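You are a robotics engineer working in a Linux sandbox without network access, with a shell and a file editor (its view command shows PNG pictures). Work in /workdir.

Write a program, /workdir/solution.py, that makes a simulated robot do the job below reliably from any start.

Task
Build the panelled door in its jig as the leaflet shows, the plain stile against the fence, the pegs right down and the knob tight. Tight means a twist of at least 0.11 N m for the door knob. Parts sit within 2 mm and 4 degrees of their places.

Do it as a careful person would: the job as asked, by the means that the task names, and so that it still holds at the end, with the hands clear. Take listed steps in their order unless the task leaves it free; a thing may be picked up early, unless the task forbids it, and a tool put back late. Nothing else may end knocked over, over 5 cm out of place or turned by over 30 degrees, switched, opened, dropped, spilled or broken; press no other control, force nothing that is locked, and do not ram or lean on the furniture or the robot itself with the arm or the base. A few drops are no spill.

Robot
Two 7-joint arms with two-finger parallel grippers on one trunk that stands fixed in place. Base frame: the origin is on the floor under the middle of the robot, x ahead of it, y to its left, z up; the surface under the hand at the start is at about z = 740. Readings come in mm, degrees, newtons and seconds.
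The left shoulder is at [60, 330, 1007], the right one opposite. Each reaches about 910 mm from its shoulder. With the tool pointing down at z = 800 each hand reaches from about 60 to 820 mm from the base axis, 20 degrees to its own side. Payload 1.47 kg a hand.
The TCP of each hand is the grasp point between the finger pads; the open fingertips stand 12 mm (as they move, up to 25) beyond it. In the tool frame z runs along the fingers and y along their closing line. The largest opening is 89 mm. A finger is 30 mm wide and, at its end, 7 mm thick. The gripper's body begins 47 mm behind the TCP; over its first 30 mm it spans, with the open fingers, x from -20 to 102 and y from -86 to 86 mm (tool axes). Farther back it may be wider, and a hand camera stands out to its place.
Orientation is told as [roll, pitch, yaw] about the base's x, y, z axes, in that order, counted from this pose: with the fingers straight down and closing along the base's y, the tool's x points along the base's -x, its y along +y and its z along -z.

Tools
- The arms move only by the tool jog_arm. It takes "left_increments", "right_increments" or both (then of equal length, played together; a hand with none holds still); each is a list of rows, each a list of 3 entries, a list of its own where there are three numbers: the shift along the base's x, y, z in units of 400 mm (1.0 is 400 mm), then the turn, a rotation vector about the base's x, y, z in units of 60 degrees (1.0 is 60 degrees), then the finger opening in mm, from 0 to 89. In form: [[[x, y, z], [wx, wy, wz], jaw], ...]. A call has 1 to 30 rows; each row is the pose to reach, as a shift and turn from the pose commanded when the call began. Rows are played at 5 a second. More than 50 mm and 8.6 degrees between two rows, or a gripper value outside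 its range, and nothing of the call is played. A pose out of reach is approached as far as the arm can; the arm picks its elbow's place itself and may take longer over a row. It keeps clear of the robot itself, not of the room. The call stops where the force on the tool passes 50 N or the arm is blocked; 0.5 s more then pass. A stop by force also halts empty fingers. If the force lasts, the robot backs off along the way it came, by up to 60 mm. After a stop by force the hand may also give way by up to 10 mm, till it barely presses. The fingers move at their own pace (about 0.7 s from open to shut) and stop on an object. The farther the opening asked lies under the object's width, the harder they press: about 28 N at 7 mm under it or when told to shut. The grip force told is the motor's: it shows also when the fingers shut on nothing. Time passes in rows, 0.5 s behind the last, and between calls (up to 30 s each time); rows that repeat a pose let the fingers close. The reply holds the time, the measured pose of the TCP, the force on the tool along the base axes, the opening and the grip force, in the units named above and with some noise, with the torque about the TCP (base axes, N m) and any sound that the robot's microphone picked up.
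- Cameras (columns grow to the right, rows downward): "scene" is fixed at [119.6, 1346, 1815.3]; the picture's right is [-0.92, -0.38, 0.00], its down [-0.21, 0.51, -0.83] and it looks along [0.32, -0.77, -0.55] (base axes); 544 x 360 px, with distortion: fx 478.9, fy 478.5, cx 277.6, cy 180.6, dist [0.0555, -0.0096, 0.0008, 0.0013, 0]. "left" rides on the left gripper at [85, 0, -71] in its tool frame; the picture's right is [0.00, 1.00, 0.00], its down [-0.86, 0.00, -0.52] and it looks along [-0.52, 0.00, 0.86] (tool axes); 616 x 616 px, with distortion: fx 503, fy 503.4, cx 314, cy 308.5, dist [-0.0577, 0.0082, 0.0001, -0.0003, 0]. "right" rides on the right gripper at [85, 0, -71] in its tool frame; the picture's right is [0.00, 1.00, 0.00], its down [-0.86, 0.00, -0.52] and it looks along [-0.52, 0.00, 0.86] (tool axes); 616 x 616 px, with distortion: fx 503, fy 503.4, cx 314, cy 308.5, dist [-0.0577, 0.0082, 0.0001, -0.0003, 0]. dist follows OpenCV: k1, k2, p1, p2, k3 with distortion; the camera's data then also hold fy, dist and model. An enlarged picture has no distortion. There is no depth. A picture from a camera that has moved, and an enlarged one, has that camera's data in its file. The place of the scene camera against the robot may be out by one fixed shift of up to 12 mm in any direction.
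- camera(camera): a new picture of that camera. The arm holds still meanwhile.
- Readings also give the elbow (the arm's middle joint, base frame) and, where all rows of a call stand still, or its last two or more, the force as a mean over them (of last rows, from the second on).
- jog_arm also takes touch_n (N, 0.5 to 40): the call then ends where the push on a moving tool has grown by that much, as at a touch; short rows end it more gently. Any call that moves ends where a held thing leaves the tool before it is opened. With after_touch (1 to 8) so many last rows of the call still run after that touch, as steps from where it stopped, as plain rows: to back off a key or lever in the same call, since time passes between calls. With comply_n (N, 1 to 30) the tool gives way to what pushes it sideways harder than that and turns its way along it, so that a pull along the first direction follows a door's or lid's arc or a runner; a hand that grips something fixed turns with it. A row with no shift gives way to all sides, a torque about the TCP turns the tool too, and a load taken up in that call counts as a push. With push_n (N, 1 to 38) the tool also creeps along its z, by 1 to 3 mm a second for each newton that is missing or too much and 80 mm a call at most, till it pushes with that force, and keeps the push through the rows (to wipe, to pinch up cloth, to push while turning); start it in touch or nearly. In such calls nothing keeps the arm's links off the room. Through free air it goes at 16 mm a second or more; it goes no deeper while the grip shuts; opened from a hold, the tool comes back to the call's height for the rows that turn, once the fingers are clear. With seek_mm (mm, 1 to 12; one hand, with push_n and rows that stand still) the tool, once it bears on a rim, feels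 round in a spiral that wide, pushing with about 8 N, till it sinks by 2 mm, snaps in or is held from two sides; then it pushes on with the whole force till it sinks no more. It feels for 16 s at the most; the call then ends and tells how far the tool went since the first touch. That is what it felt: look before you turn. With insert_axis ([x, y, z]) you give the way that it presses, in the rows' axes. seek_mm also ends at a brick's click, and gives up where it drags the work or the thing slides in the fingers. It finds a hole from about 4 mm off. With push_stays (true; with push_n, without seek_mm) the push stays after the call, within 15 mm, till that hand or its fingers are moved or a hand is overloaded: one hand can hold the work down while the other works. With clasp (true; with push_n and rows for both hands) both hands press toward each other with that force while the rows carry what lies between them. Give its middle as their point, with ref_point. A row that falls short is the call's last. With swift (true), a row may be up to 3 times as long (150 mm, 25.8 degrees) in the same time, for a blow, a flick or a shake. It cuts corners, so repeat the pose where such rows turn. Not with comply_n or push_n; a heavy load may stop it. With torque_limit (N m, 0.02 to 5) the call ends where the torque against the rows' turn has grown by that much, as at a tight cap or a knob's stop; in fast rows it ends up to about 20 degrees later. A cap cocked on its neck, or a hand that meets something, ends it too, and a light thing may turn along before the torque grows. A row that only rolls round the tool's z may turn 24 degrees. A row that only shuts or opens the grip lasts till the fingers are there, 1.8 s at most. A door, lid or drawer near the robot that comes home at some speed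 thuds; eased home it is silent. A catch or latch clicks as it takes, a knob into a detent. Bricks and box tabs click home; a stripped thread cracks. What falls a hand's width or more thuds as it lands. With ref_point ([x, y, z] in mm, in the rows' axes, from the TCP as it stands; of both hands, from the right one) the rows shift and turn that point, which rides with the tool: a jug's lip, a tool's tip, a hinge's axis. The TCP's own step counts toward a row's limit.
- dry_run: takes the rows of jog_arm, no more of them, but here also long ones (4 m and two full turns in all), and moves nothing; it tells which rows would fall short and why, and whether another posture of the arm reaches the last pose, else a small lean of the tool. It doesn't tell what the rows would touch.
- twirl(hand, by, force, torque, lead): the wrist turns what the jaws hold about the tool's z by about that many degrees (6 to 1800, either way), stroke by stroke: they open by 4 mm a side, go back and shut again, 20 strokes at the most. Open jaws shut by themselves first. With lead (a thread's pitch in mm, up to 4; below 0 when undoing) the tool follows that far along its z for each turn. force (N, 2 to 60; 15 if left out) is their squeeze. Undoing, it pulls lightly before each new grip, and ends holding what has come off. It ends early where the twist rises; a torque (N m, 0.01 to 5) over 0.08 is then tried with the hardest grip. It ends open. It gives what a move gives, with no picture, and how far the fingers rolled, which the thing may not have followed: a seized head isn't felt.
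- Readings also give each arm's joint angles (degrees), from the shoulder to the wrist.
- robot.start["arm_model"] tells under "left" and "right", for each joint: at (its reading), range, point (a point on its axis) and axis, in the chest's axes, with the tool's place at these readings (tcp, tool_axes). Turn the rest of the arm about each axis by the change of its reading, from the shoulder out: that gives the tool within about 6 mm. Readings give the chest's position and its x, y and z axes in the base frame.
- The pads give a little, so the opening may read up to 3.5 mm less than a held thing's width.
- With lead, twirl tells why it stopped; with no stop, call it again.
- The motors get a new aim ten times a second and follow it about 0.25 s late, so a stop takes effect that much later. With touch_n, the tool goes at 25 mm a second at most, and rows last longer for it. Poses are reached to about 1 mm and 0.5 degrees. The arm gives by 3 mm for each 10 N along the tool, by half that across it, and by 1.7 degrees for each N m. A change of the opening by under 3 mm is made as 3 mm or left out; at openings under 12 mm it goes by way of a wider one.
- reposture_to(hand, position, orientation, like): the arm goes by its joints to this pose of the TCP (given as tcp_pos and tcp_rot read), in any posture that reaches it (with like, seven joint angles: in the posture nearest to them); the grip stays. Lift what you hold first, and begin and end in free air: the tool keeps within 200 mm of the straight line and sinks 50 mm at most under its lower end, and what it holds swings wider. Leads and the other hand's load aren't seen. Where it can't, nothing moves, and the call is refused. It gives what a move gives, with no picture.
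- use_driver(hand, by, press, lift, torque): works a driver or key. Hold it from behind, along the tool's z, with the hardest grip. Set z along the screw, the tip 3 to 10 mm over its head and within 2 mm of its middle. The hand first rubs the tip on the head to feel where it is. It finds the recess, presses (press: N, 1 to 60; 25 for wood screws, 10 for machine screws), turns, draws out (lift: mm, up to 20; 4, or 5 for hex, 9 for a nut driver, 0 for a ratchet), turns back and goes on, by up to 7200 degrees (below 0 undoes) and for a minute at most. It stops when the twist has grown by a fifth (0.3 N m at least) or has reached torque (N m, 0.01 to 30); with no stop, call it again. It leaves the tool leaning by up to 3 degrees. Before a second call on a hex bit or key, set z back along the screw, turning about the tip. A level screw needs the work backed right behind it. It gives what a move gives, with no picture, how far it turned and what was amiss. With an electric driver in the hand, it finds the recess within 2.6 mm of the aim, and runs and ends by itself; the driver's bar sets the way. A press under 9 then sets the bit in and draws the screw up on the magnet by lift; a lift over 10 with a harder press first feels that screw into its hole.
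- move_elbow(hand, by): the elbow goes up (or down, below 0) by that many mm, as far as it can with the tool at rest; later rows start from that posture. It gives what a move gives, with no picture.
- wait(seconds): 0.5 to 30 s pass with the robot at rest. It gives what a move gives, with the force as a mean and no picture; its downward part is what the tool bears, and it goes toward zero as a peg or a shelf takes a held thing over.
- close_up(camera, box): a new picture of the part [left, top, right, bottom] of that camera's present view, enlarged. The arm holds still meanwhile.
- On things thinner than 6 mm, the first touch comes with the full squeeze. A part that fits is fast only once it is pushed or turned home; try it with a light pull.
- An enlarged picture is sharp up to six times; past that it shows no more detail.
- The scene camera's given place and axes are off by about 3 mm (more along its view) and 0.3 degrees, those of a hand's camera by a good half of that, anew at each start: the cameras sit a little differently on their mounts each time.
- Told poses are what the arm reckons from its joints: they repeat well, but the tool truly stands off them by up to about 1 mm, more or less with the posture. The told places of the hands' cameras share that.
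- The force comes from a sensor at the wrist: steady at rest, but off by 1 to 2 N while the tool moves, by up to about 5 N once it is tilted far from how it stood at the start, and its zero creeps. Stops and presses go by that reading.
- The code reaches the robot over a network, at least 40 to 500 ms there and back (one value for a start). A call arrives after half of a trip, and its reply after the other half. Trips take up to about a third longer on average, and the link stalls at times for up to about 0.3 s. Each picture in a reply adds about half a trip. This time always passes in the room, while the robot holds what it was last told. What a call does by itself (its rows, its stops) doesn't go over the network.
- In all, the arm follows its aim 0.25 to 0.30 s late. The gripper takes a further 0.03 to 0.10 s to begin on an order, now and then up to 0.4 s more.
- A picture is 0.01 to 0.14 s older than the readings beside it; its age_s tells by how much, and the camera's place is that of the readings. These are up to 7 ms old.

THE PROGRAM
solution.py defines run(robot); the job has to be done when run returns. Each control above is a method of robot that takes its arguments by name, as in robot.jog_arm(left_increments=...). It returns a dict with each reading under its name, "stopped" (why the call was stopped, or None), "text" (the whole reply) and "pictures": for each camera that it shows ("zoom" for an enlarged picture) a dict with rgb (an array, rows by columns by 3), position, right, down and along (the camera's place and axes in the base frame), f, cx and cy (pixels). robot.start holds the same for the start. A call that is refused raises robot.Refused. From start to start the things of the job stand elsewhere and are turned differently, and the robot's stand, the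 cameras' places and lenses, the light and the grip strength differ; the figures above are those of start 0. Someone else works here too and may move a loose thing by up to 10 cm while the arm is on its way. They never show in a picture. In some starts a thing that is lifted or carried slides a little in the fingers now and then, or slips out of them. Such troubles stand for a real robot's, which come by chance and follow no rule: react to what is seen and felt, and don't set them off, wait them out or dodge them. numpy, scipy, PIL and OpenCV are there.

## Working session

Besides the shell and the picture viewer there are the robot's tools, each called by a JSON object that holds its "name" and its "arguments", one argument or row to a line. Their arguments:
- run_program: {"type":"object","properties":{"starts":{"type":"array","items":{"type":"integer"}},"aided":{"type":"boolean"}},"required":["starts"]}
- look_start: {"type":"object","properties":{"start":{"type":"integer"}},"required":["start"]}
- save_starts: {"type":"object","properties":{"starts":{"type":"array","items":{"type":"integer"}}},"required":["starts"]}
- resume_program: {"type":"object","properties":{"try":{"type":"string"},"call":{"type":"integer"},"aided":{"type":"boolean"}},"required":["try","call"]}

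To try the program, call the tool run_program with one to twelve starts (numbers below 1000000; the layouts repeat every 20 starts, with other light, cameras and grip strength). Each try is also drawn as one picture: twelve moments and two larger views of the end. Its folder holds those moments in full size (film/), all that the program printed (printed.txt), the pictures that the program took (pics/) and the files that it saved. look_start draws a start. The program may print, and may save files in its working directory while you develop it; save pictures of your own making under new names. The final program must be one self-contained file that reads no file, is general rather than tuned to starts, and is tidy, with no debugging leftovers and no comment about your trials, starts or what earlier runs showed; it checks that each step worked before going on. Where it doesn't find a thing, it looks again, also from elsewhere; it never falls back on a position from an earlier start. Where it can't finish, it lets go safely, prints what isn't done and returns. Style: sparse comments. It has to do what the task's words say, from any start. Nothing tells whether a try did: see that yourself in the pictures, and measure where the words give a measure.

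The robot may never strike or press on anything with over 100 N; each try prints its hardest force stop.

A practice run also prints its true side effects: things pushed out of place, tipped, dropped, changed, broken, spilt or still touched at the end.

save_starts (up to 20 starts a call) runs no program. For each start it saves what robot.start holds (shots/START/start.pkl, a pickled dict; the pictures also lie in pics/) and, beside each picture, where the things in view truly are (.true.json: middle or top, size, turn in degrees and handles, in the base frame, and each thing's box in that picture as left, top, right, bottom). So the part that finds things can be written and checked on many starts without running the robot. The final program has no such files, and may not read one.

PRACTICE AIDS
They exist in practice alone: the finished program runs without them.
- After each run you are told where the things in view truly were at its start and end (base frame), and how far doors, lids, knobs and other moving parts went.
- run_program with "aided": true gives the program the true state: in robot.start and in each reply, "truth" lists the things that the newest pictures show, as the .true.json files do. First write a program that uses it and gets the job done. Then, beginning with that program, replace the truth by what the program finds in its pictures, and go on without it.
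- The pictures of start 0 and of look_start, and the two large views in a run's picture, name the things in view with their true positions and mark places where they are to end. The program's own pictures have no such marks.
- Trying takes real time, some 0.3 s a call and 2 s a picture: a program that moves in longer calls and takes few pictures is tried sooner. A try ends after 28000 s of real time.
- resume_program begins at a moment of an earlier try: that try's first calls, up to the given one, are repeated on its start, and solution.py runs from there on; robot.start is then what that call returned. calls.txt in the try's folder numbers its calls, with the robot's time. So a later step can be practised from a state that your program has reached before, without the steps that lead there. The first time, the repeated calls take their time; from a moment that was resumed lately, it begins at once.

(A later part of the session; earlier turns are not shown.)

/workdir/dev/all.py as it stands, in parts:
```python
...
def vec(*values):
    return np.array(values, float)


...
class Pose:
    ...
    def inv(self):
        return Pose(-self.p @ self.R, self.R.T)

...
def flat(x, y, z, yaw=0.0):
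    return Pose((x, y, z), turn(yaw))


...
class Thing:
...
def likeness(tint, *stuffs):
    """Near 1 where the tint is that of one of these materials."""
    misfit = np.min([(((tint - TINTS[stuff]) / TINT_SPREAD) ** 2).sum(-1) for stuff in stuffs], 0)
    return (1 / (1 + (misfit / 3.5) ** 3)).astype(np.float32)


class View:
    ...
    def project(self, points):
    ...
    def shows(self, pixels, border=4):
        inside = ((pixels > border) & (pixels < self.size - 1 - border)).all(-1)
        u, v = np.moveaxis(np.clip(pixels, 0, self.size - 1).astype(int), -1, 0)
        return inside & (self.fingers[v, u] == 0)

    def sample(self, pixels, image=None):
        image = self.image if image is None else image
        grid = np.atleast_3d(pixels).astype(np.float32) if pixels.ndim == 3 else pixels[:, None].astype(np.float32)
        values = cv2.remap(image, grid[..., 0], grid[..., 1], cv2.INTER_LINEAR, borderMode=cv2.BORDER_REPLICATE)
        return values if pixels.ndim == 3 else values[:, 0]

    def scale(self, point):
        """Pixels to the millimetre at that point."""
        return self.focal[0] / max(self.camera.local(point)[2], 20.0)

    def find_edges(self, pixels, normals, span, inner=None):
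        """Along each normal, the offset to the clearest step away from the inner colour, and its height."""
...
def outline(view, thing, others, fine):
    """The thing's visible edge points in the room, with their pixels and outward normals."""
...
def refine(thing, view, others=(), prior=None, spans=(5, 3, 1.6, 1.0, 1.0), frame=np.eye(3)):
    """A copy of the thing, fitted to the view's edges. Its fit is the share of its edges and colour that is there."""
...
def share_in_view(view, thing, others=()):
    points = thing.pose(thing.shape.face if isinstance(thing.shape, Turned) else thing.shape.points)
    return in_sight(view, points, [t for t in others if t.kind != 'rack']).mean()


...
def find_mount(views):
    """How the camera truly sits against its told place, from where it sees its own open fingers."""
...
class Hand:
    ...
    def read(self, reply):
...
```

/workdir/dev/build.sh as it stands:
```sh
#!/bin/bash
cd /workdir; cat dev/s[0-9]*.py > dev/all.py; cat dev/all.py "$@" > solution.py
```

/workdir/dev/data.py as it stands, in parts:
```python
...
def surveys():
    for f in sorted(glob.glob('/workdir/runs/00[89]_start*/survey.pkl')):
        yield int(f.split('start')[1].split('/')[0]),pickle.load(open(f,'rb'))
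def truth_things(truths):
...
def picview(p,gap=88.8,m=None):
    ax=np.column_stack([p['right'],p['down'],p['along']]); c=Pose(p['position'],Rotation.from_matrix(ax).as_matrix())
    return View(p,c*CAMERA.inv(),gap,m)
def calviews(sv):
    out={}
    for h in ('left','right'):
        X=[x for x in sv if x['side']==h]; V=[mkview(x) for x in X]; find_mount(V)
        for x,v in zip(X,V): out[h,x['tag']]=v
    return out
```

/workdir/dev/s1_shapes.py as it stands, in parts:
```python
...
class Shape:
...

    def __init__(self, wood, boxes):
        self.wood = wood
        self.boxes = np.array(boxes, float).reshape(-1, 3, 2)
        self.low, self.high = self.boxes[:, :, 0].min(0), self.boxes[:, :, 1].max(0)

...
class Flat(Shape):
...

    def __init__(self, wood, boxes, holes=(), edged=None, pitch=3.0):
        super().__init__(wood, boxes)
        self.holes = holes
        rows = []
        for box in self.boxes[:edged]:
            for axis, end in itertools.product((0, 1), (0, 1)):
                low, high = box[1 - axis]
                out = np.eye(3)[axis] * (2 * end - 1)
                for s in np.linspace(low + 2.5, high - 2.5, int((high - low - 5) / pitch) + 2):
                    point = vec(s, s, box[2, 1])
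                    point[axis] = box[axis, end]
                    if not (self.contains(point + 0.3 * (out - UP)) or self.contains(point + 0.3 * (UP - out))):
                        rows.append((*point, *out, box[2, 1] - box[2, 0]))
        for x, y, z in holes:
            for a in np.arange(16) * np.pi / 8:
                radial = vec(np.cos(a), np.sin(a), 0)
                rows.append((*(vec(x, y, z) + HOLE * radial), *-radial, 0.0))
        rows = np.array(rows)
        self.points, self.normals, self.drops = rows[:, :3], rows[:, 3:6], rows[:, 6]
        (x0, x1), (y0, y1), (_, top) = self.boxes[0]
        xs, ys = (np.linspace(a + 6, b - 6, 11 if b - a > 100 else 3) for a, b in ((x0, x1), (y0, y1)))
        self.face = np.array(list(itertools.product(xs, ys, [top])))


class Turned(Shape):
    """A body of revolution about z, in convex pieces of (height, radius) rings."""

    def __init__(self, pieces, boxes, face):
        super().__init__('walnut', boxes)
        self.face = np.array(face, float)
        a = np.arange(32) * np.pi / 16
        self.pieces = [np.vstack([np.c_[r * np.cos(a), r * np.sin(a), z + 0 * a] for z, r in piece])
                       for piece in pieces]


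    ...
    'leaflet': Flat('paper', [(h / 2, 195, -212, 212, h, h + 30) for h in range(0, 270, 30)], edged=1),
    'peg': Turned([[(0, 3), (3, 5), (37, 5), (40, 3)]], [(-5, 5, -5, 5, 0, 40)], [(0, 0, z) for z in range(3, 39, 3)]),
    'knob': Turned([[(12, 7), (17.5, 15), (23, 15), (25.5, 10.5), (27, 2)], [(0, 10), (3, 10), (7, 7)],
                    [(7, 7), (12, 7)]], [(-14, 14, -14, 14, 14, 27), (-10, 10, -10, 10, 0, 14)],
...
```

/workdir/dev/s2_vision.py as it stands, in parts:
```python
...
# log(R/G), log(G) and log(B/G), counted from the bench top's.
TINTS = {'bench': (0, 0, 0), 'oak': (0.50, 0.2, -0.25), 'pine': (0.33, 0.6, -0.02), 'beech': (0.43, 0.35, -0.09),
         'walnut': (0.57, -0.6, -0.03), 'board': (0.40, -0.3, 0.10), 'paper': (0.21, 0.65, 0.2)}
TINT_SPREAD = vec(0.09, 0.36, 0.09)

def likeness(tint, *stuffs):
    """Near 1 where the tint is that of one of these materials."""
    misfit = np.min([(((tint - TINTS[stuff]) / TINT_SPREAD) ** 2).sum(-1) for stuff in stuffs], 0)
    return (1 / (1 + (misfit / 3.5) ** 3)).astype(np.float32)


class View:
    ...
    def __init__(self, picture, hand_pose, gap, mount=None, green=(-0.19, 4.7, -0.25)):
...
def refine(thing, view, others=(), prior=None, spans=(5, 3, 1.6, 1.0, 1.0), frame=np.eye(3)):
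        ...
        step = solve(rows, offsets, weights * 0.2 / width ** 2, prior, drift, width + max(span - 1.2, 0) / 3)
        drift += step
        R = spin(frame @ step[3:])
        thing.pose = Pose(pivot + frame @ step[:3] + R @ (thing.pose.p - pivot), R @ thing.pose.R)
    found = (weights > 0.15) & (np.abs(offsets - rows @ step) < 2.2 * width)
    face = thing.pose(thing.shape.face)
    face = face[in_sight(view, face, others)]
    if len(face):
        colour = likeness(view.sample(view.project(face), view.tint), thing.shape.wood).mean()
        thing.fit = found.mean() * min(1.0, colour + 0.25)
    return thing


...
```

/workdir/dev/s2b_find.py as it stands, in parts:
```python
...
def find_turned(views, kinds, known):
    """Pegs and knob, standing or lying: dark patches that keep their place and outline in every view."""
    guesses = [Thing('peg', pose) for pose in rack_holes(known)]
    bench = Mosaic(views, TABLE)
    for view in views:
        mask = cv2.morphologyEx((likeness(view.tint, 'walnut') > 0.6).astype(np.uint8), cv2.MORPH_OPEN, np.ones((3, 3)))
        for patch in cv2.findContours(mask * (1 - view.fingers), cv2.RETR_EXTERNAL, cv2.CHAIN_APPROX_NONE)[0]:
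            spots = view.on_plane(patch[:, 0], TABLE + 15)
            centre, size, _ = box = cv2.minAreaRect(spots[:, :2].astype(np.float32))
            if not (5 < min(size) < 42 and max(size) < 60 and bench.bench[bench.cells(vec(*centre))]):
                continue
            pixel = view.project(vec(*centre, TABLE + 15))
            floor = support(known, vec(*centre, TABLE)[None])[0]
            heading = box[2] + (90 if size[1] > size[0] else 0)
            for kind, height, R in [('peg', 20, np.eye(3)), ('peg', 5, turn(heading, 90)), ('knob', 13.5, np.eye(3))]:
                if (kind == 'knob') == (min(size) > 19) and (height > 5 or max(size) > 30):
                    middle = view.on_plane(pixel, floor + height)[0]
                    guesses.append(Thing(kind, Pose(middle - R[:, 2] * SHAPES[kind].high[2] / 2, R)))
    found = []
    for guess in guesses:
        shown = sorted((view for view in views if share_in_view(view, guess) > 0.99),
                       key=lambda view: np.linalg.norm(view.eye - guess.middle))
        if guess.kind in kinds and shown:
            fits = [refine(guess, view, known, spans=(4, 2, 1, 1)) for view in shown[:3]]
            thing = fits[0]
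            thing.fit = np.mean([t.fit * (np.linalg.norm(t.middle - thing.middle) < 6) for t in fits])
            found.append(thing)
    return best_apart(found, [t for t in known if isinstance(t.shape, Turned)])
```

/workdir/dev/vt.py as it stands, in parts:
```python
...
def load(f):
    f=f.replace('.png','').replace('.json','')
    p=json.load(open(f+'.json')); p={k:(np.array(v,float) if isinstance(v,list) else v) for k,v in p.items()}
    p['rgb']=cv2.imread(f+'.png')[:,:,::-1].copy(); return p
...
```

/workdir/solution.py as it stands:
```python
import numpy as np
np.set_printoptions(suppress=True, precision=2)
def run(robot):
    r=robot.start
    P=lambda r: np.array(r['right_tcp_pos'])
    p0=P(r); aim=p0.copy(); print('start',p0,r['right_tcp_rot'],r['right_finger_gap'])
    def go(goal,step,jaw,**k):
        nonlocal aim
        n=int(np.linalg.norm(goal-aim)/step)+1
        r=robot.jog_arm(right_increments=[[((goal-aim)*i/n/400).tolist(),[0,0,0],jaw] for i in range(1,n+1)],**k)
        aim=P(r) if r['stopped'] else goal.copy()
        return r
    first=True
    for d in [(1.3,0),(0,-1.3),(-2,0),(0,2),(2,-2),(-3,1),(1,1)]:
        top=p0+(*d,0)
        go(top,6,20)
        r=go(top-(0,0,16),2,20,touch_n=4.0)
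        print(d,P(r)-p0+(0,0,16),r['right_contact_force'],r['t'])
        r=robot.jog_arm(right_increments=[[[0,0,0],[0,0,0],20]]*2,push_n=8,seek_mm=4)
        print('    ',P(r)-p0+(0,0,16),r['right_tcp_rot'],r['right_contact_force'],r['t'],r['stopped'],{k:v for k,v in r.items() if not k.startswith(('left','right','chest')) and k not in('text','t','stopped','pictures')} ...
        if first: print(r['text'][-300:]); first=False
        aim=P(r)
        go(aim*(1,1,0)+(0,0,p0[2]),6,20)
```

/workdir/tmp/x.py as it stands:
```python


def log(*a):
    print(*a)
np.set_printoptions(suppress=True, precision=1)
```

View /workdir/tmp/a.png

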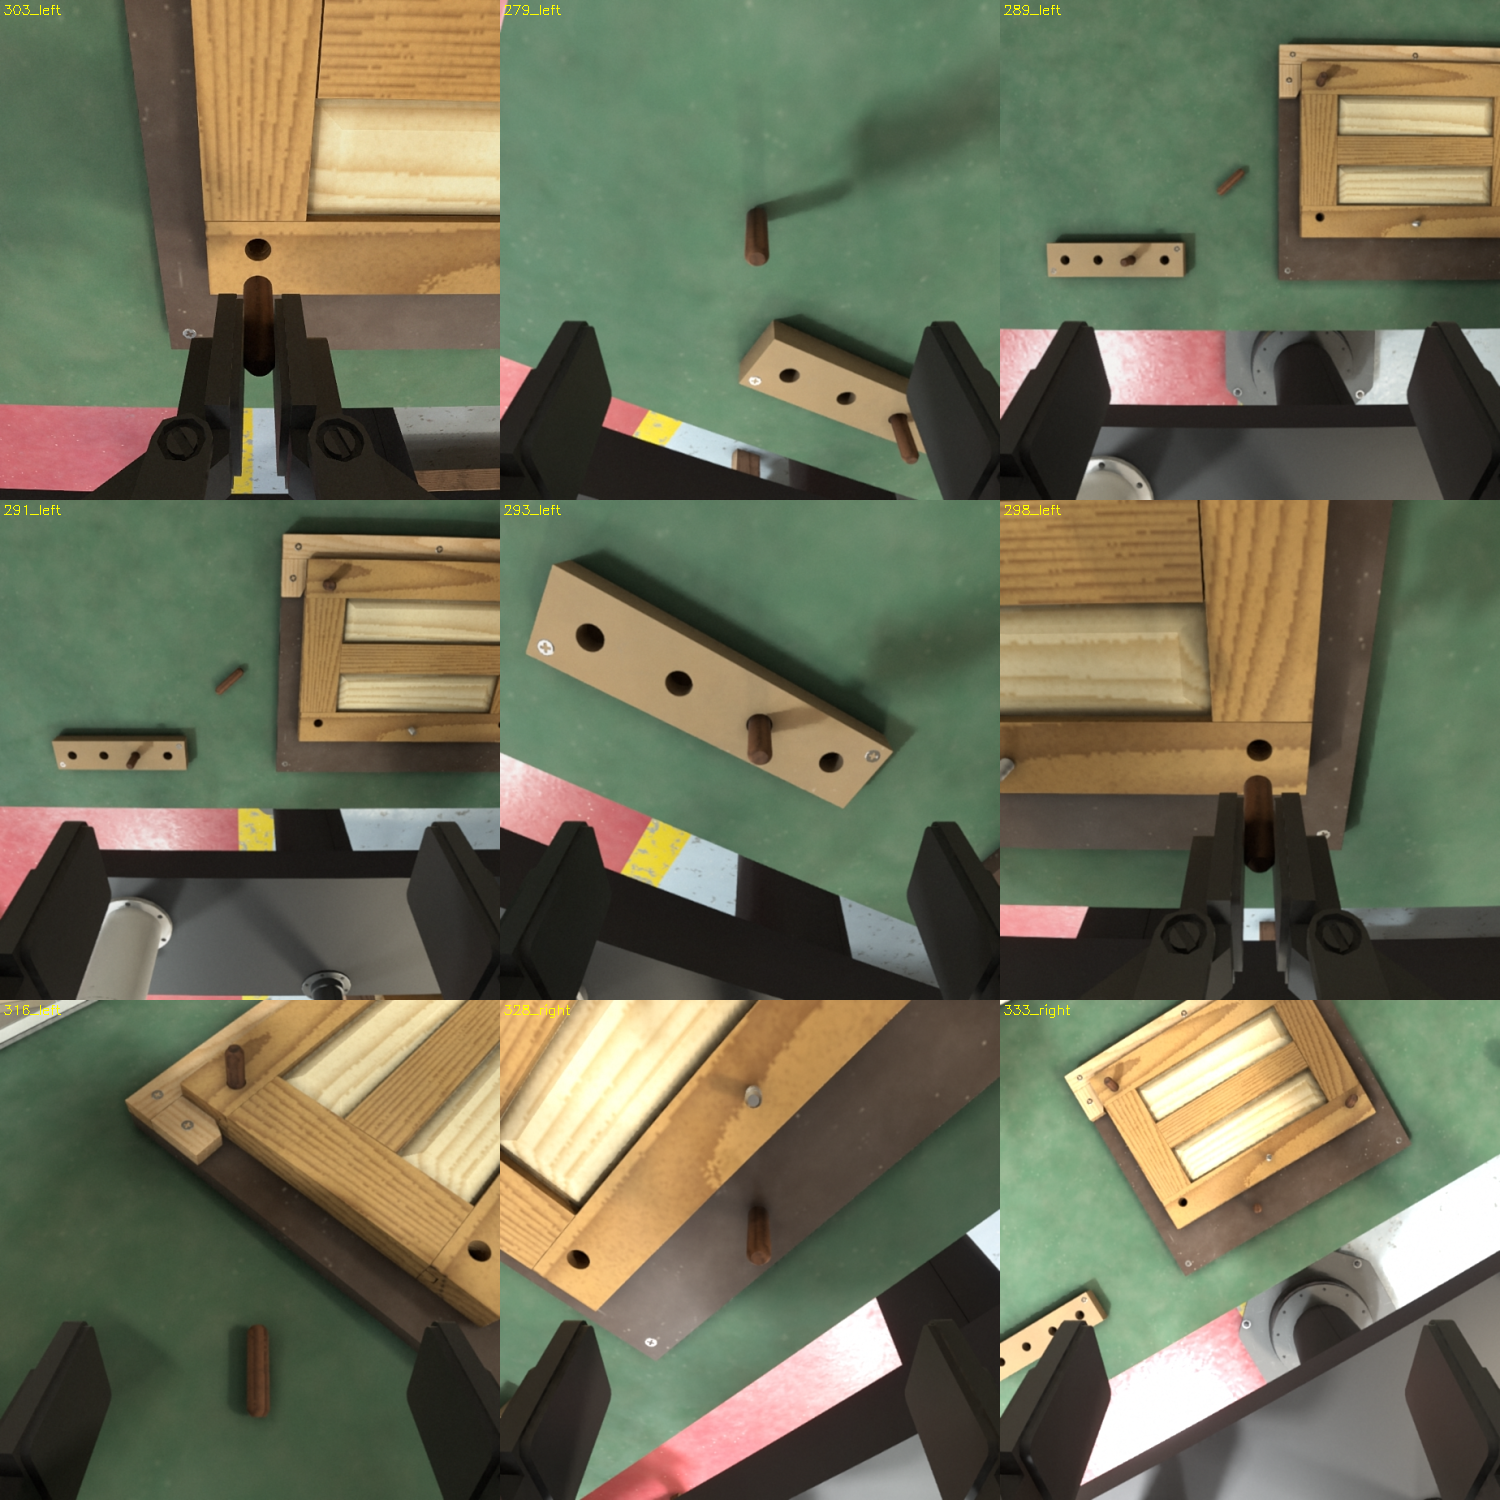

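```bash
cd /workdir && cat >> dev/data.py <<'E'
from PIL import Image
def runpic(path,gap=88.8,m=None):
    p=json.load(open(path.replace('.png','.json'))); p['rgb']=np.array(Image.open(path).convert('RGB'))
    return picview(p,gap,m)
def runmount(run,side):
    fs=sorted(glob.glob('/workdir/runs/%s/pics/*_%s.png'%(run,side)))[:3]
    return find_mount([runpic(f) for f in fs])
def fitdraw(view,t,others=(),k=4,r=60):
    """crop with model points (green=found) and measured edge"""
    c=view.project(t.middle); u0,v0=int(c[0])-r,int(c[1])-r
    M=np.float32([[k,0,-u0*k+(k-1)/2],[0,k,-v0*k+(k-1)/2]])
    im=cv2.warpAffine(view.image.astype(np.uint8),M,(2*r*k,2*r*k),flags=cv2.INTER_CUBIC)[:,:,::-1].copy()
    pts,px,n=outline(view,t,[o for o in others if o is not t],True); sc=view.scale(t.middle)
    inner=np.median(view.sample(px-0.7*(sc+2)*n),0)
    off,con=view.find_edges(px,n,max(sc,1.5),inner)
    for p,nn,o,cc in zip(px,n,off,con):
        q=(p-(u0,v0))*k+(k-1)/2; e=q+nn*o*k
        cv2.circle(im,tuple(int(x) for x in q),1,(255,0,255),-1)
        cv2.circle(im,tuple(int(x) for x in e),2,(0,255,0) if cc>0.0225 else (0,0,255),-1)
    cv2.putText(im,'%.2f'%t.fit,(5,15),0,0.5,(255,255,0),1)
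    return im
E
cat > tmp/t.py <<'E'
from data import *
R='016_start4'; P='/workdir/runs/%s/pics/'%R
mr,ml=runmount(R,'right'),runmount(R,'left')
ims=[]
for f,m,pose in [('328_right',mr,flat(381.4,-9.5,752)),('279_left',ml,flat(452.2,422.2,740)),('333_right',mr,flat(381.4,-9.5,752)),('335_right',mr,flat(381.4,-9.5,752))]:
    v=runpic(P+f+'.png',m=m); t=refine(Thing('peg',pose),v); print(f,t,t.fit)
    face=t.pose(t.shape.face); print(np.median(v.sample(v.project(face),v.tint),0), likeness(v.sample(v.project(face),v.tint),'walnut').mean(), np.median(v.sample(v.project(face+(0,14,0)),v.tint),0))
    ims.append(fitdraw(v,t))
    if f[:3] in('333','335'):
        ims.append(cv2.resize(cv2.cvtColor((likeness(v.tint,'walnut')*255).astype(np.uint8),cv2.COLOR_GRAY2BGR),(480,480)))
cv2.imwrite('tmp/a.png',np.vstack([np.hstack(ims[:3]),np.hstack(ims[3:])]))
E
dev/build.sh tmp/x.py; dev/py tmp/t.py
```

```text
328_right peg (380.9, -9.6, 752.0 | yaw -0.0, tilt 0.0) 0.4336467248698076
[ 0.63 -0.96 -0.2 ] 0.31256872 [ 0.34 -0.24  0.11]
279_left peg (451.9, 423.1, 740.0 | yaw -0.0, tilt 0.0) 0.6367709810535114
[ 0.56 -1.1  -0.15] 0.46081412 [-0.    0.01 -0.  ]
333_right peg (380.7, -10.2, 752.0 | yaw -0.0, tilt 0.0) 0.4166666666666667
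[ 0.6  -0.68 -0.08] 0.9979832 [ 0.41 -0.49  0.07]
335_right peg (380.8, -9.8, 752.0 | yaw 0.0, tilt 0.0) 0.36431390792131424
[ 0.63 -1.16 -0.15] 0.31409895 [ 0.38 -0.4   0.09]
```

View /workdir/tmp/a.png

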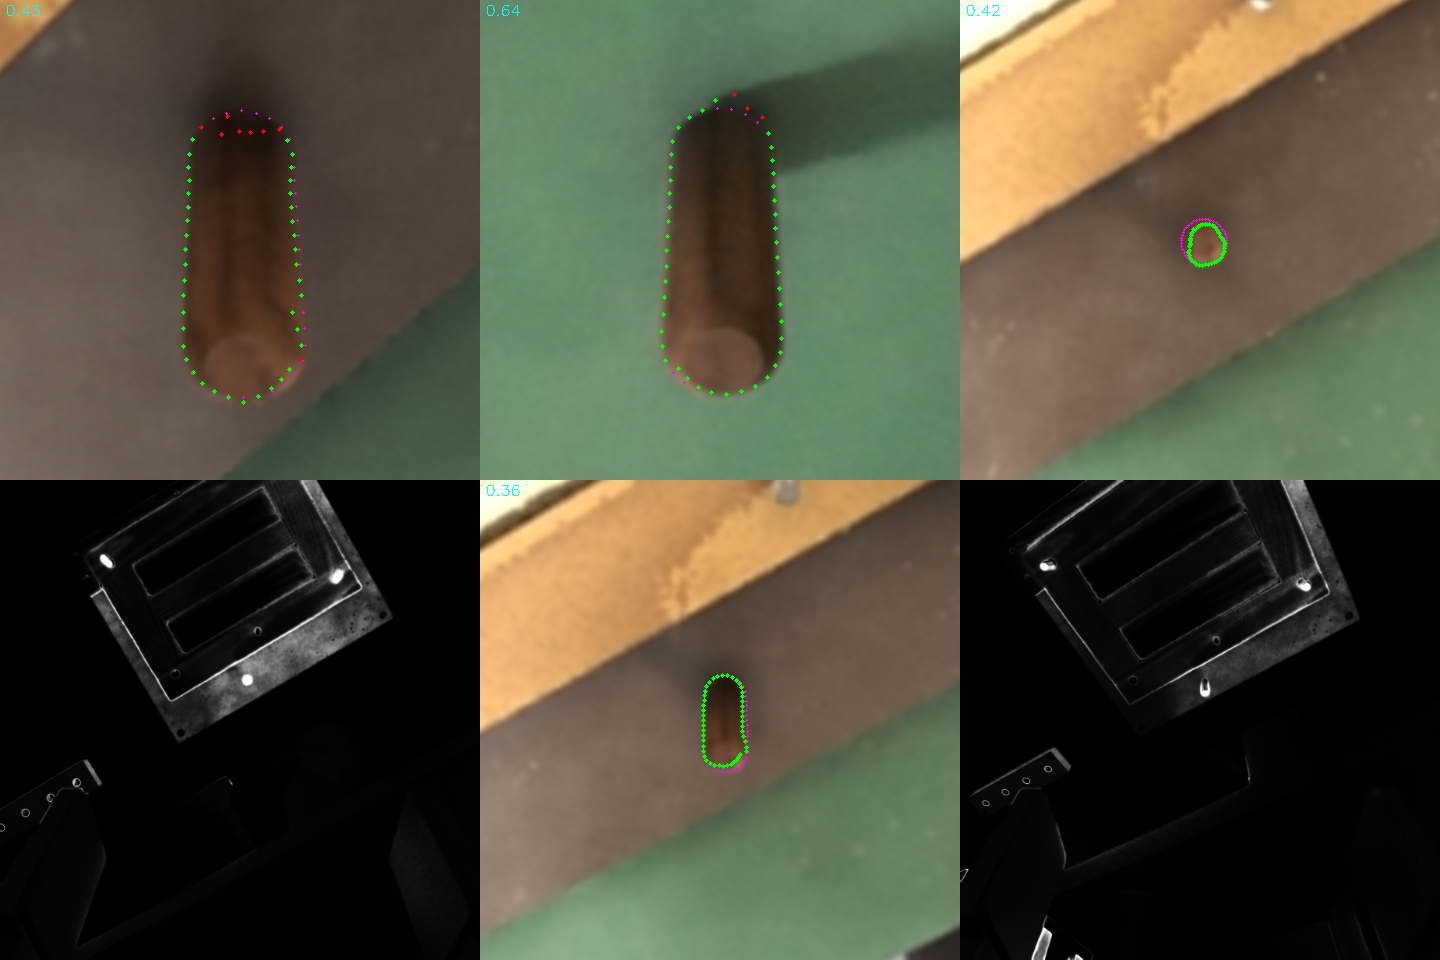

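```bash
cd /workdir && cat > tmp/e1.py <<'E'
import numpy as np
np.set_printoptions(suppress=True, precision=2)
def run(robot):
    r=robot.start
    def rows(R,**k):
        return robot.jog_arm(right_increments=R,**k)
    def still(jaw): return [[0,0,0],[0,0,0],jaw]
    r=rows([[[0,0,-5/400],[0,0,0],44],[[0,0,-5/400],[0,0,0],44]])
    r=rows([still(0)]*3); print(r['right_finger_gap'],r['right_gripper_force'],r['right_moment'],r['right_tcp_rot'])
    def tw(a):
        r=rows([[[0,0,0],[0,0,a/60],0]]*3)
        print(a,r['right_tcp_rot'][2],r['right_moment'][2],r['right_contact_force'],[l for l in r['text'].split('\n') if 'sound' in l or 'stopped' in l])
    for a in [-2]*8+[2]*10+[4]*6+[-4]*16+[-8]*12: tw(a)
E
cp tmp/e1.py solution.py
```

```text
(no output)
```

{"name": "resume_program", "arguments": {
  "try": "016_start2",
  "call": 292
}}

```text
start 2: the program ran to its end; ended at 711 s after 54 calls; force stops 0; side effects: door knob is still touched; picture: runs/019_start2/film.png
truly, at the start (base frame, mm): plain stile middle [620.0, 257.0, 749.0], turned -179.0 degrees; knob stile middle [578.0, -153.0, 755.0], turned -6.0 degrees; muntin middle [659.0, -420.0, 749.0], turned 179.0 degrees; door rail middle [613.0, 352.0, 749.0], turned 81.0 degrees; door panel middle [687.0, 480.0, 748.0], turned 166.0 degrees; door rail middle [654.0, -234.0, 749.0], turned -92.0 degrees; door panel middle [640.0, -316.0, 748.0], turned 0.0 degrees; walnut peg middle [556.0, 537.0, 760.0], turned -125.0 degrees; walnut peg middle [480.0, 420.0, 764.0], turned -90.0 degrees; walnut peg middle [480.0, 380.0, 764.0], turned -90.0 degrees; walnut peg middle [480.0, 340.0, 764.0], turned -90.0 degrees; door knob middle [490.0, -267.0, 754.0], turned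 59.0 degrees
truly, at the end (base frame, mm): plain stile middle [682.0, 49.0, 761.0], turned -92.0 degrees; knob stile middle [522.0, 52.0, 767.0], turned 88.0 degrees; muntin middle [601.0, 51.0, 761.0], turned -91.0 degrees; door rail middle [605.0, 161.0, 761.0], turned 89.0 degrees; door panel middle [640.0, 49.0, 760.0], turned 89.0 degrees; door rail middle [599.0, -59.0, 761.0], turned -91.0 degrees; door panel middle [563.0, 51.0, 760.0], turned 89.0 degrees; walnut peg middle [530.0, 161.0, 772.0], turned -125.0 degrees; door knob middle [520.0, 52.0, 784.0], turned 88.0 degrees; leaflet middle [896.0, -49.0, 873.0], turned -101.0 degrees
29.2 27.6 [-0.04, 0.09, 0.0] [-0.8, -0.4, 170.0]
-2 168.0 0.13 [1.0, 0.6, 0.1] []
-2 166.6 0.32 [1.1, 0.6, 0.1] []
-2 164.4 0.41 [0.6, 1.9, 0.2] []
-2 162.7 0.43 [1.0, 0.6, 0.1] []
-2 160.4 0.4 [1.1, 0.5, 0.1] []
-2 158.6 0.35 [1.0, 0.4, 0.1] []
-2 156.6 0.33 [1.1, 0.5, 0.1] []
-2 154.2 0.27 [0.9, 0.4, 0.3] []
2 155.6 -0.1 [1.4, -0.6, 0.7] []
2 157.4 -0.19 [0.8, 0.1, 0.2] []
2 159.4 -0.2 [0.7, -0.2, 0.3] []
2 161.4 -0.19 [0.8, 0.3, 0.0] []
2 163.4 -0.19 [0.7, 0.4, 0.3] []
2 165.4 -0.18 [0.8, 0.4, 0.1] []
2 167.5 -0.16 [1.0, 0.3, -0.1] []
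2 169.6 -0.14 [1.1, 0.1, 0.0] []
2 171.4 -0.13 [1.0, 0.0, 0.0] []
2 173.6 -0.11 [1.0, 0.2, 0.0] []
4 177.7 -0.08 [1.2, 0.0, 0.2] []
4 -178.2 -0.04 [0.9, 0.1, 0.4] []
4 -174.3 -0.02 [1.1, 0.0, 0.2] []
4 -170.3 -0.03 [1.0, -0.1, 0.4] []
4 -166.3 -0.03 [0.9, -0.1, 0.2] []
4 -162.4 -0.02 [0.8, 0.0, 0.3] []
-4 -166.3 -0.02 [1.0, 0.1, -0.1] []
-4 -170.3 -0.02 [1.2, 0.5, 0.2] []
-4 -174.3 -0.01 [1.0, 0.7, 0.1] []
-4 -178.0 0.03 [0.9, 0.5, 0.2] []
-4 177.9 0.02 [1.3, 0.4, 0.1] []
-4 173.8 0.06 [1.0, 0.4, 0.1] []
-4 169.9 0.09 [0.8, 0.6, 0.1] []
-4 165.9 0.08 [1.4, 0.4, 0.0] []
-4 162.1 0.12 [0.8, 0.5, 0.2] []
-4 158.0 0.16 [0.7, 0.3, 0.1] []
-4 154.1 0.25 [0.9, 0.6, 0.0] []
-4 150.3 0.22 [0.8, 0.4, 0.0] []
-4 146.3 0.23 [0.6, 0.7, 0.2] []
-4 142.7 0.35 [1.2, 0.1, 0.1] []
-4 138.8 0.41 [-0.1, 1.6, 0.2] []
-4 134.2 0.29 [1.5, 0.1, 0.0] []
-8 126.0 0.16 [1.1, 1.0, 0.0] []
-8 118.5 0.37 [0.6, 0.5, 0.3] []
-8 110.3 0.29 [0.9, 0.2, 0.2] []
-8 102.0 0.19 [0.8, 1.1, 0.2] []
-8 94.5 0.41 [0.1, 1.3, 0.2] []
-8 86.2 0.29 [0.0, 0.1, -0.1] []
-8 78.1 0.23 [-1.5, 0.1, 0.1] []
-8 70.6 0.41 [-2.2, 0.4, 0.4] []
-8 62.2 0.28 [-1.4, 1.2, 0.4] []
-8 54.4 0.27 [-1.7, 1.3, 0.4] []
-8 46.4 0.38 [-3.0, 0.2, 1.5] []
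-8 38.4 0.25 [-2.2, 0.9, 0.3] []
```

```bash
cd /workdir && cat > tmp/t.py <<'E'
from data import *
import collections
acc=collections.defaultdict(list)
for s,sv in surveys():
    V=calviews(sv); T=truth_things([x['truth'] for x in sv])
    for v in V.values():
        for t in T:
            if isinstance(t.shape,Turned) and share_in_view(v,t)>0.99:
                r=refine(t,v,[o for o in T if o.kind=='rack'])
                if np.linalg.norm(r.pose.p-t.pose.p)>4: continue
                face=r.pose(r.shape.face); face=face[face[:,2]>760] if t.kind=='peg' and t.pose.tilt<20 else face
                acc[t.kind]+=list(v.sample(v.project(face),v.tint))
        for t in T:
            if t.kind=='jig':
                pts=t.pose([(x,y,0) for x in range(-100,100,20) for y in range(-120,121,20)]); pts[:,2]=752
                px=v.project(pts); px=px[v.shows(px)]
                if len(px): acc['board']+=list(v.sample(px,v.tint))
print(T)
for k,a in acc.items():
    a=np.array(a); print(k,len(a)); print(np.percentile(a,[2,10,30,50,70,90,98],axis=0).T)
    for lo,hi in((-2,-1.1),(-1.1,-0.8),(-0.8,-0.5),(-0.5,1)):
        m=(a[:,1]>lo)&(a[:,1]<hi)
        if m.sum()>5: print('   ',lo,hi,m.sum(),np.median(a[m],0),a[m].std(0))
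E
dev/py tmp/t.py
```

```text
[plain stile (604.0, 254.0, 740.0 | yaw -8.0, tilt 0.0), knob stile (595.0, -156.0, 740.0 | yaw -2.0, tilt 0.0), muntin (560.0, -467.0, 740.0 | yaw 5.0, tilt 0.0), rail (620.0, 335.0, 740.0 | yaw -0.0, tilt 0.0), panel (671.0, 456.0, 740.0 | yaw 160.0, tilt 0.0), rail (589.0, -231.0, 740.0 | yaw -7.0, tilt 0.0), panel (573.0, -328.0, 740.0 | yaw -4.0, tilt 0.0), peg (449.0, 519.0, 740.0 | yaw -62.0, tilt 0.0), peg (469.2, 443.7, 745.0 | yaw 38.0, tilt 90.0), peg (430.0, 380.0, 744.0 | yaw -90.0, tilt 0.0), peg (367.0, 264.0, 740.0 | yaw 23.0, tilt 0.0), knob (412.0, -160.0, 740.0 | yaw -160.0, tilt 0.0)]
peg 777
[[ 0.5   0.52  0.55  0.58  0.6   0.62  0.63]
 [-1.1  -0.95 -0.84 -0.71 -0.54 -0.44 -0.39]
 [-0.2  -0.18 -0.15 -0.1  -0.04 -0.01  0.01]]
    -2 -1.1 16 [ 0.61 -1.12 -0.17] [0.03 0.03 0.02]
    -1.1 -0.8 287 [ 0.61 -0.89 -0.16] [0.02 0.07 0.03]
    -0.8 -0.5 285 [ 0.57 -0.64 -0.09] [0.03 0.09 0.05]
    -0.5 1 189 [ 0.53 -0.45 -0.02] [0.01 0.04 0.02]
knob 252
[[ 0.49  0.5   0.52  0.53  0.54  0.56  0.57]
 [-0.89 -0.74 -0.57 -0.5  -0.45 -0.39 -0.34]
 [-0.07 -0.06 -0.03 -0.02 -0.    0.01  0.02]]
    -1.1 -0.8 15 [ 0.54 -0.84 -0.03] [0.02 0.05 0.03]
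    -0.8 -0.5 110 [ 0.53 -0.58 -0.02] [0.02 0.08 0.03]
    -0.5 1 127 [ 0.52 -0.43 -0.01] [0.02 0.05 0.02]
```

```bash
cd /workdir && python3 - <<'E'
def sub(p,*pairs):
    s=open(p).read()
    for a,b in pairs:
        assert s.count(a)==1,(p,a,s.count(a))
        s=s.replace(a,b)
    open(p,'w').write(s)
open('dev/sub.py','w').write('''def sub(p,*pairs):
    p='/workdir/dev/'+p; s=open(p).read()
    for a,b in pairs:
        assert s.count(a)==1,(p,a,s.count(a))
        s=s.replace(a,b)
    open(p,'w').write(s)
''')
sub('dev/s2_vision.py',
("""TINTS = {'bench': (0, 0, 0), 'oak': (0.50, 0.2, -0.25), 'pine': (0.33, 0.6, -0.02), 'beech': (0.43, 0.35, -0.09),
         'walnut': (0.57, -0.6, -0.03), 'board': (0.40, -0.3, 0.10), 'paper': (0.21, 0.65, 0.2)}""",
"""TINTS = {'bench': [(0, 0, 0)], 'oak': [(0.50, 0.2, -0.25)], 'pine': [(0.33, 0.6, -0.02)],
         'beech': [(0.43, 0.35, -0.09)], 'walnut': [(0.55, -0.55, -0.03), (0.61, -1.05, -0.16)],
         'board': [(0.38, -0.35, 0.09)], 'paper': [(0.21, 0.65, 0.2)], 'steel': [(0.25, 0.3, 0.1)]}"""),
("""def likeness(tint, *stuffs):
    \"\"\"Near 1 where the tint is that of one of these materials.\"\"\"
    misfit = np.min([(((tint - TINTS[stuff]) / TINT_SPREAD) ** 2).sum(-1) for stuff in stuffs], 0)""",
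"""def likeness(tint, stuff):
    \"\"\"Near 1 where the tint is that of this material.\"\"\"
    misfit = np.min([(((tint - one) / TINT_SPREAD) ** 2).sum(-1) for one in TINTS[stuff]], 0)"""),
("thing.shape.wood","thing.shape.stuff"))
sub('dev/s2b_find.py',("shape.wood","shape.stuff"),
("""        mask = cv2.morphologyEx((likeness(view.tint, 'walnut') > 0.6).astype(np.uint8), cv2.MORPH_OPEN, np.ones((3, 3)))
""","""        mask = likeness(view.tint, 'walnut') > np.maximum(likeness(view.tint, 'board'), 0.6)
        mask = cv2.morphologyEx(mask.astype(np.uint8), cv2.MORPH_OPEN, np.ones((3, 3)))
"""))
sub('dev/s1_shapes.py',
("""    def __init__(self, wood, boxes):
        self.wood = wood""","""    def __init__(self, stuff, boxes):
        self.stuff = stuff"""),
("""    def __init__(self, wood, boxes, holes=(), edged=None, pitch=3.0):
        super().__init__(wood, boxes)""","""    def __init__(self, stuff, boxes, holes=(), edged=None, pitch=3.0):
        super().__init__(stuff, boxes)"""),
("""    def __init__(self, pieces, boxes, face):
        super().__init__('walnut', boxes)""","""    def __init__(self, stuff, pieces, boxes, face):
        super().__init__(stuff, boxes)"""),
("""    'peg': Turned([[(0, 3), (3, 5), (37, 5), (40, 3)]], [(-5, 5, -5, 5, 0, 40)], [(0, 0, z) for z in range(3, 39, 3)]),
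    'knob': Turned([[(12, 7)""","""    'stud': Turned('steel', [[(0, 3), (12, 3)]], [(-3, 3, -3, 3, 0, 12)], [(0, 0, z) for z in (3, 6, 9)]),
    'peg': Turned('walnut', [[(0, 3), (3, 5), (37, 5), (40, 3)]], [(-5, 5, -5, 5, 0, 40)],
                  [(0, 0, z) for z in range(3, 39, 3)]),
    'knob': Turned('walnut', [[(12, 7)"""))
E
cat > tmp/t.py <<'E'
from data import *
R='016_start2'; P='/workdir/runs/%s/pics/'%R
mr,ml=runmount(R,'right'),runmount(R,'left')
ims=[]
v=runpic(P+'327_right.png',29.7,mr)
t=refine(Thing('stud',flat(523,49,770)),v,spans=(3,1.6,1,1)); print(t,t.fit,v.sample(v.project(t.pose(t.shape.face)),v.tint)); ims.append(fitdraw(v,t,k=8,r=30))
k=Thing('knob',v.hand*flat(0,0,-37.8)); t=refine(k,v,prior=vec(0.7, 0.05, 4, 0.005, 3, 0.005), frame=v.hand.R); print(v.hand.inv()*t.pose,t.fit); ims.append(fitdraw(v,t,k=3,r=80))
v=runpic(P+'320_right.png',88.8,mr); t=refine(Thing('knob',flat(490,-267,740)),v); print(t,t.fit); ims.append(fitdraw(v,t,k=4,r=60))
v=runpic(P+'303_left.png',9.5,ml); k=Thing('peg',v.hand*flat(0,0,-50)); t=refine(k,v,prior=vec(0.7, 0.05, 4, 0.005, 3, 0.005), frame=v.hand.R); print(v.hand.inv()*t.pose,t.fit); ims.append(fitdraw(v,t,k=3,r=80))
R='016_start4'; P='/workdir/runs/%s/pics/'%R
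mr,ml=runmount(R,'right'),runmount(R,'left')
v=runpic(P+'328_right.png',88.8,mr); t=refine(Thing('stud',flat(421,-49,770)),v,spans=(5,3,1.6,1,1)); print(t,t.fit,v.sample(v.project(t.pose(t.shape.face)),v.tint)); ims.append(fitdraw(v,t,k=8,r=30))
v=runpic(P+'333_right.png',88.8,mr); ims.append(cv2.resize(cv2.cvtColor(((likeness(v.tint,'walnut')>np.maximum(0.6,likeness(v.tint,'board')))*255).astype(np.uint8),cv2.COLOR_GRAY2BGR),(480,480)))
cv2.imwrite('tmp/a.png',np.vstack([np.hstack(ims[:3]),np.hstack(ims[3:])]))
E
dev/build.sh tmp/x.py; dev/py tmp/t.py
```

```text
stud (524.3, 49.9, 770.0 | yaw 0.0, tilt 0.0) 0.6041666666666666 [[0.27 0.15 0.12]
 [0.26 0.15 0.12]
 [0.27 0.14 0.15]]
(0.4, 0.0, -37.2 | yaw -0.0, tilt 1.6) 0.9761904761904762
knob (491.1, -266.8, 740.0 | yaw 0.0, tilt 0.0) 0.8666666666666667
(-0.3, -0.0, -49.4 | yaw 0.0, tilt 0.8) 0.6129088401794434
stud (423.3, -49.2, 770.0 | yaw -0.0, tilt 0.0) 0.9166666666666666 [[0.3  0.11 0.05]
 [0.27 0.06 0.12]
 [0.26 0.06 0.14]]
```

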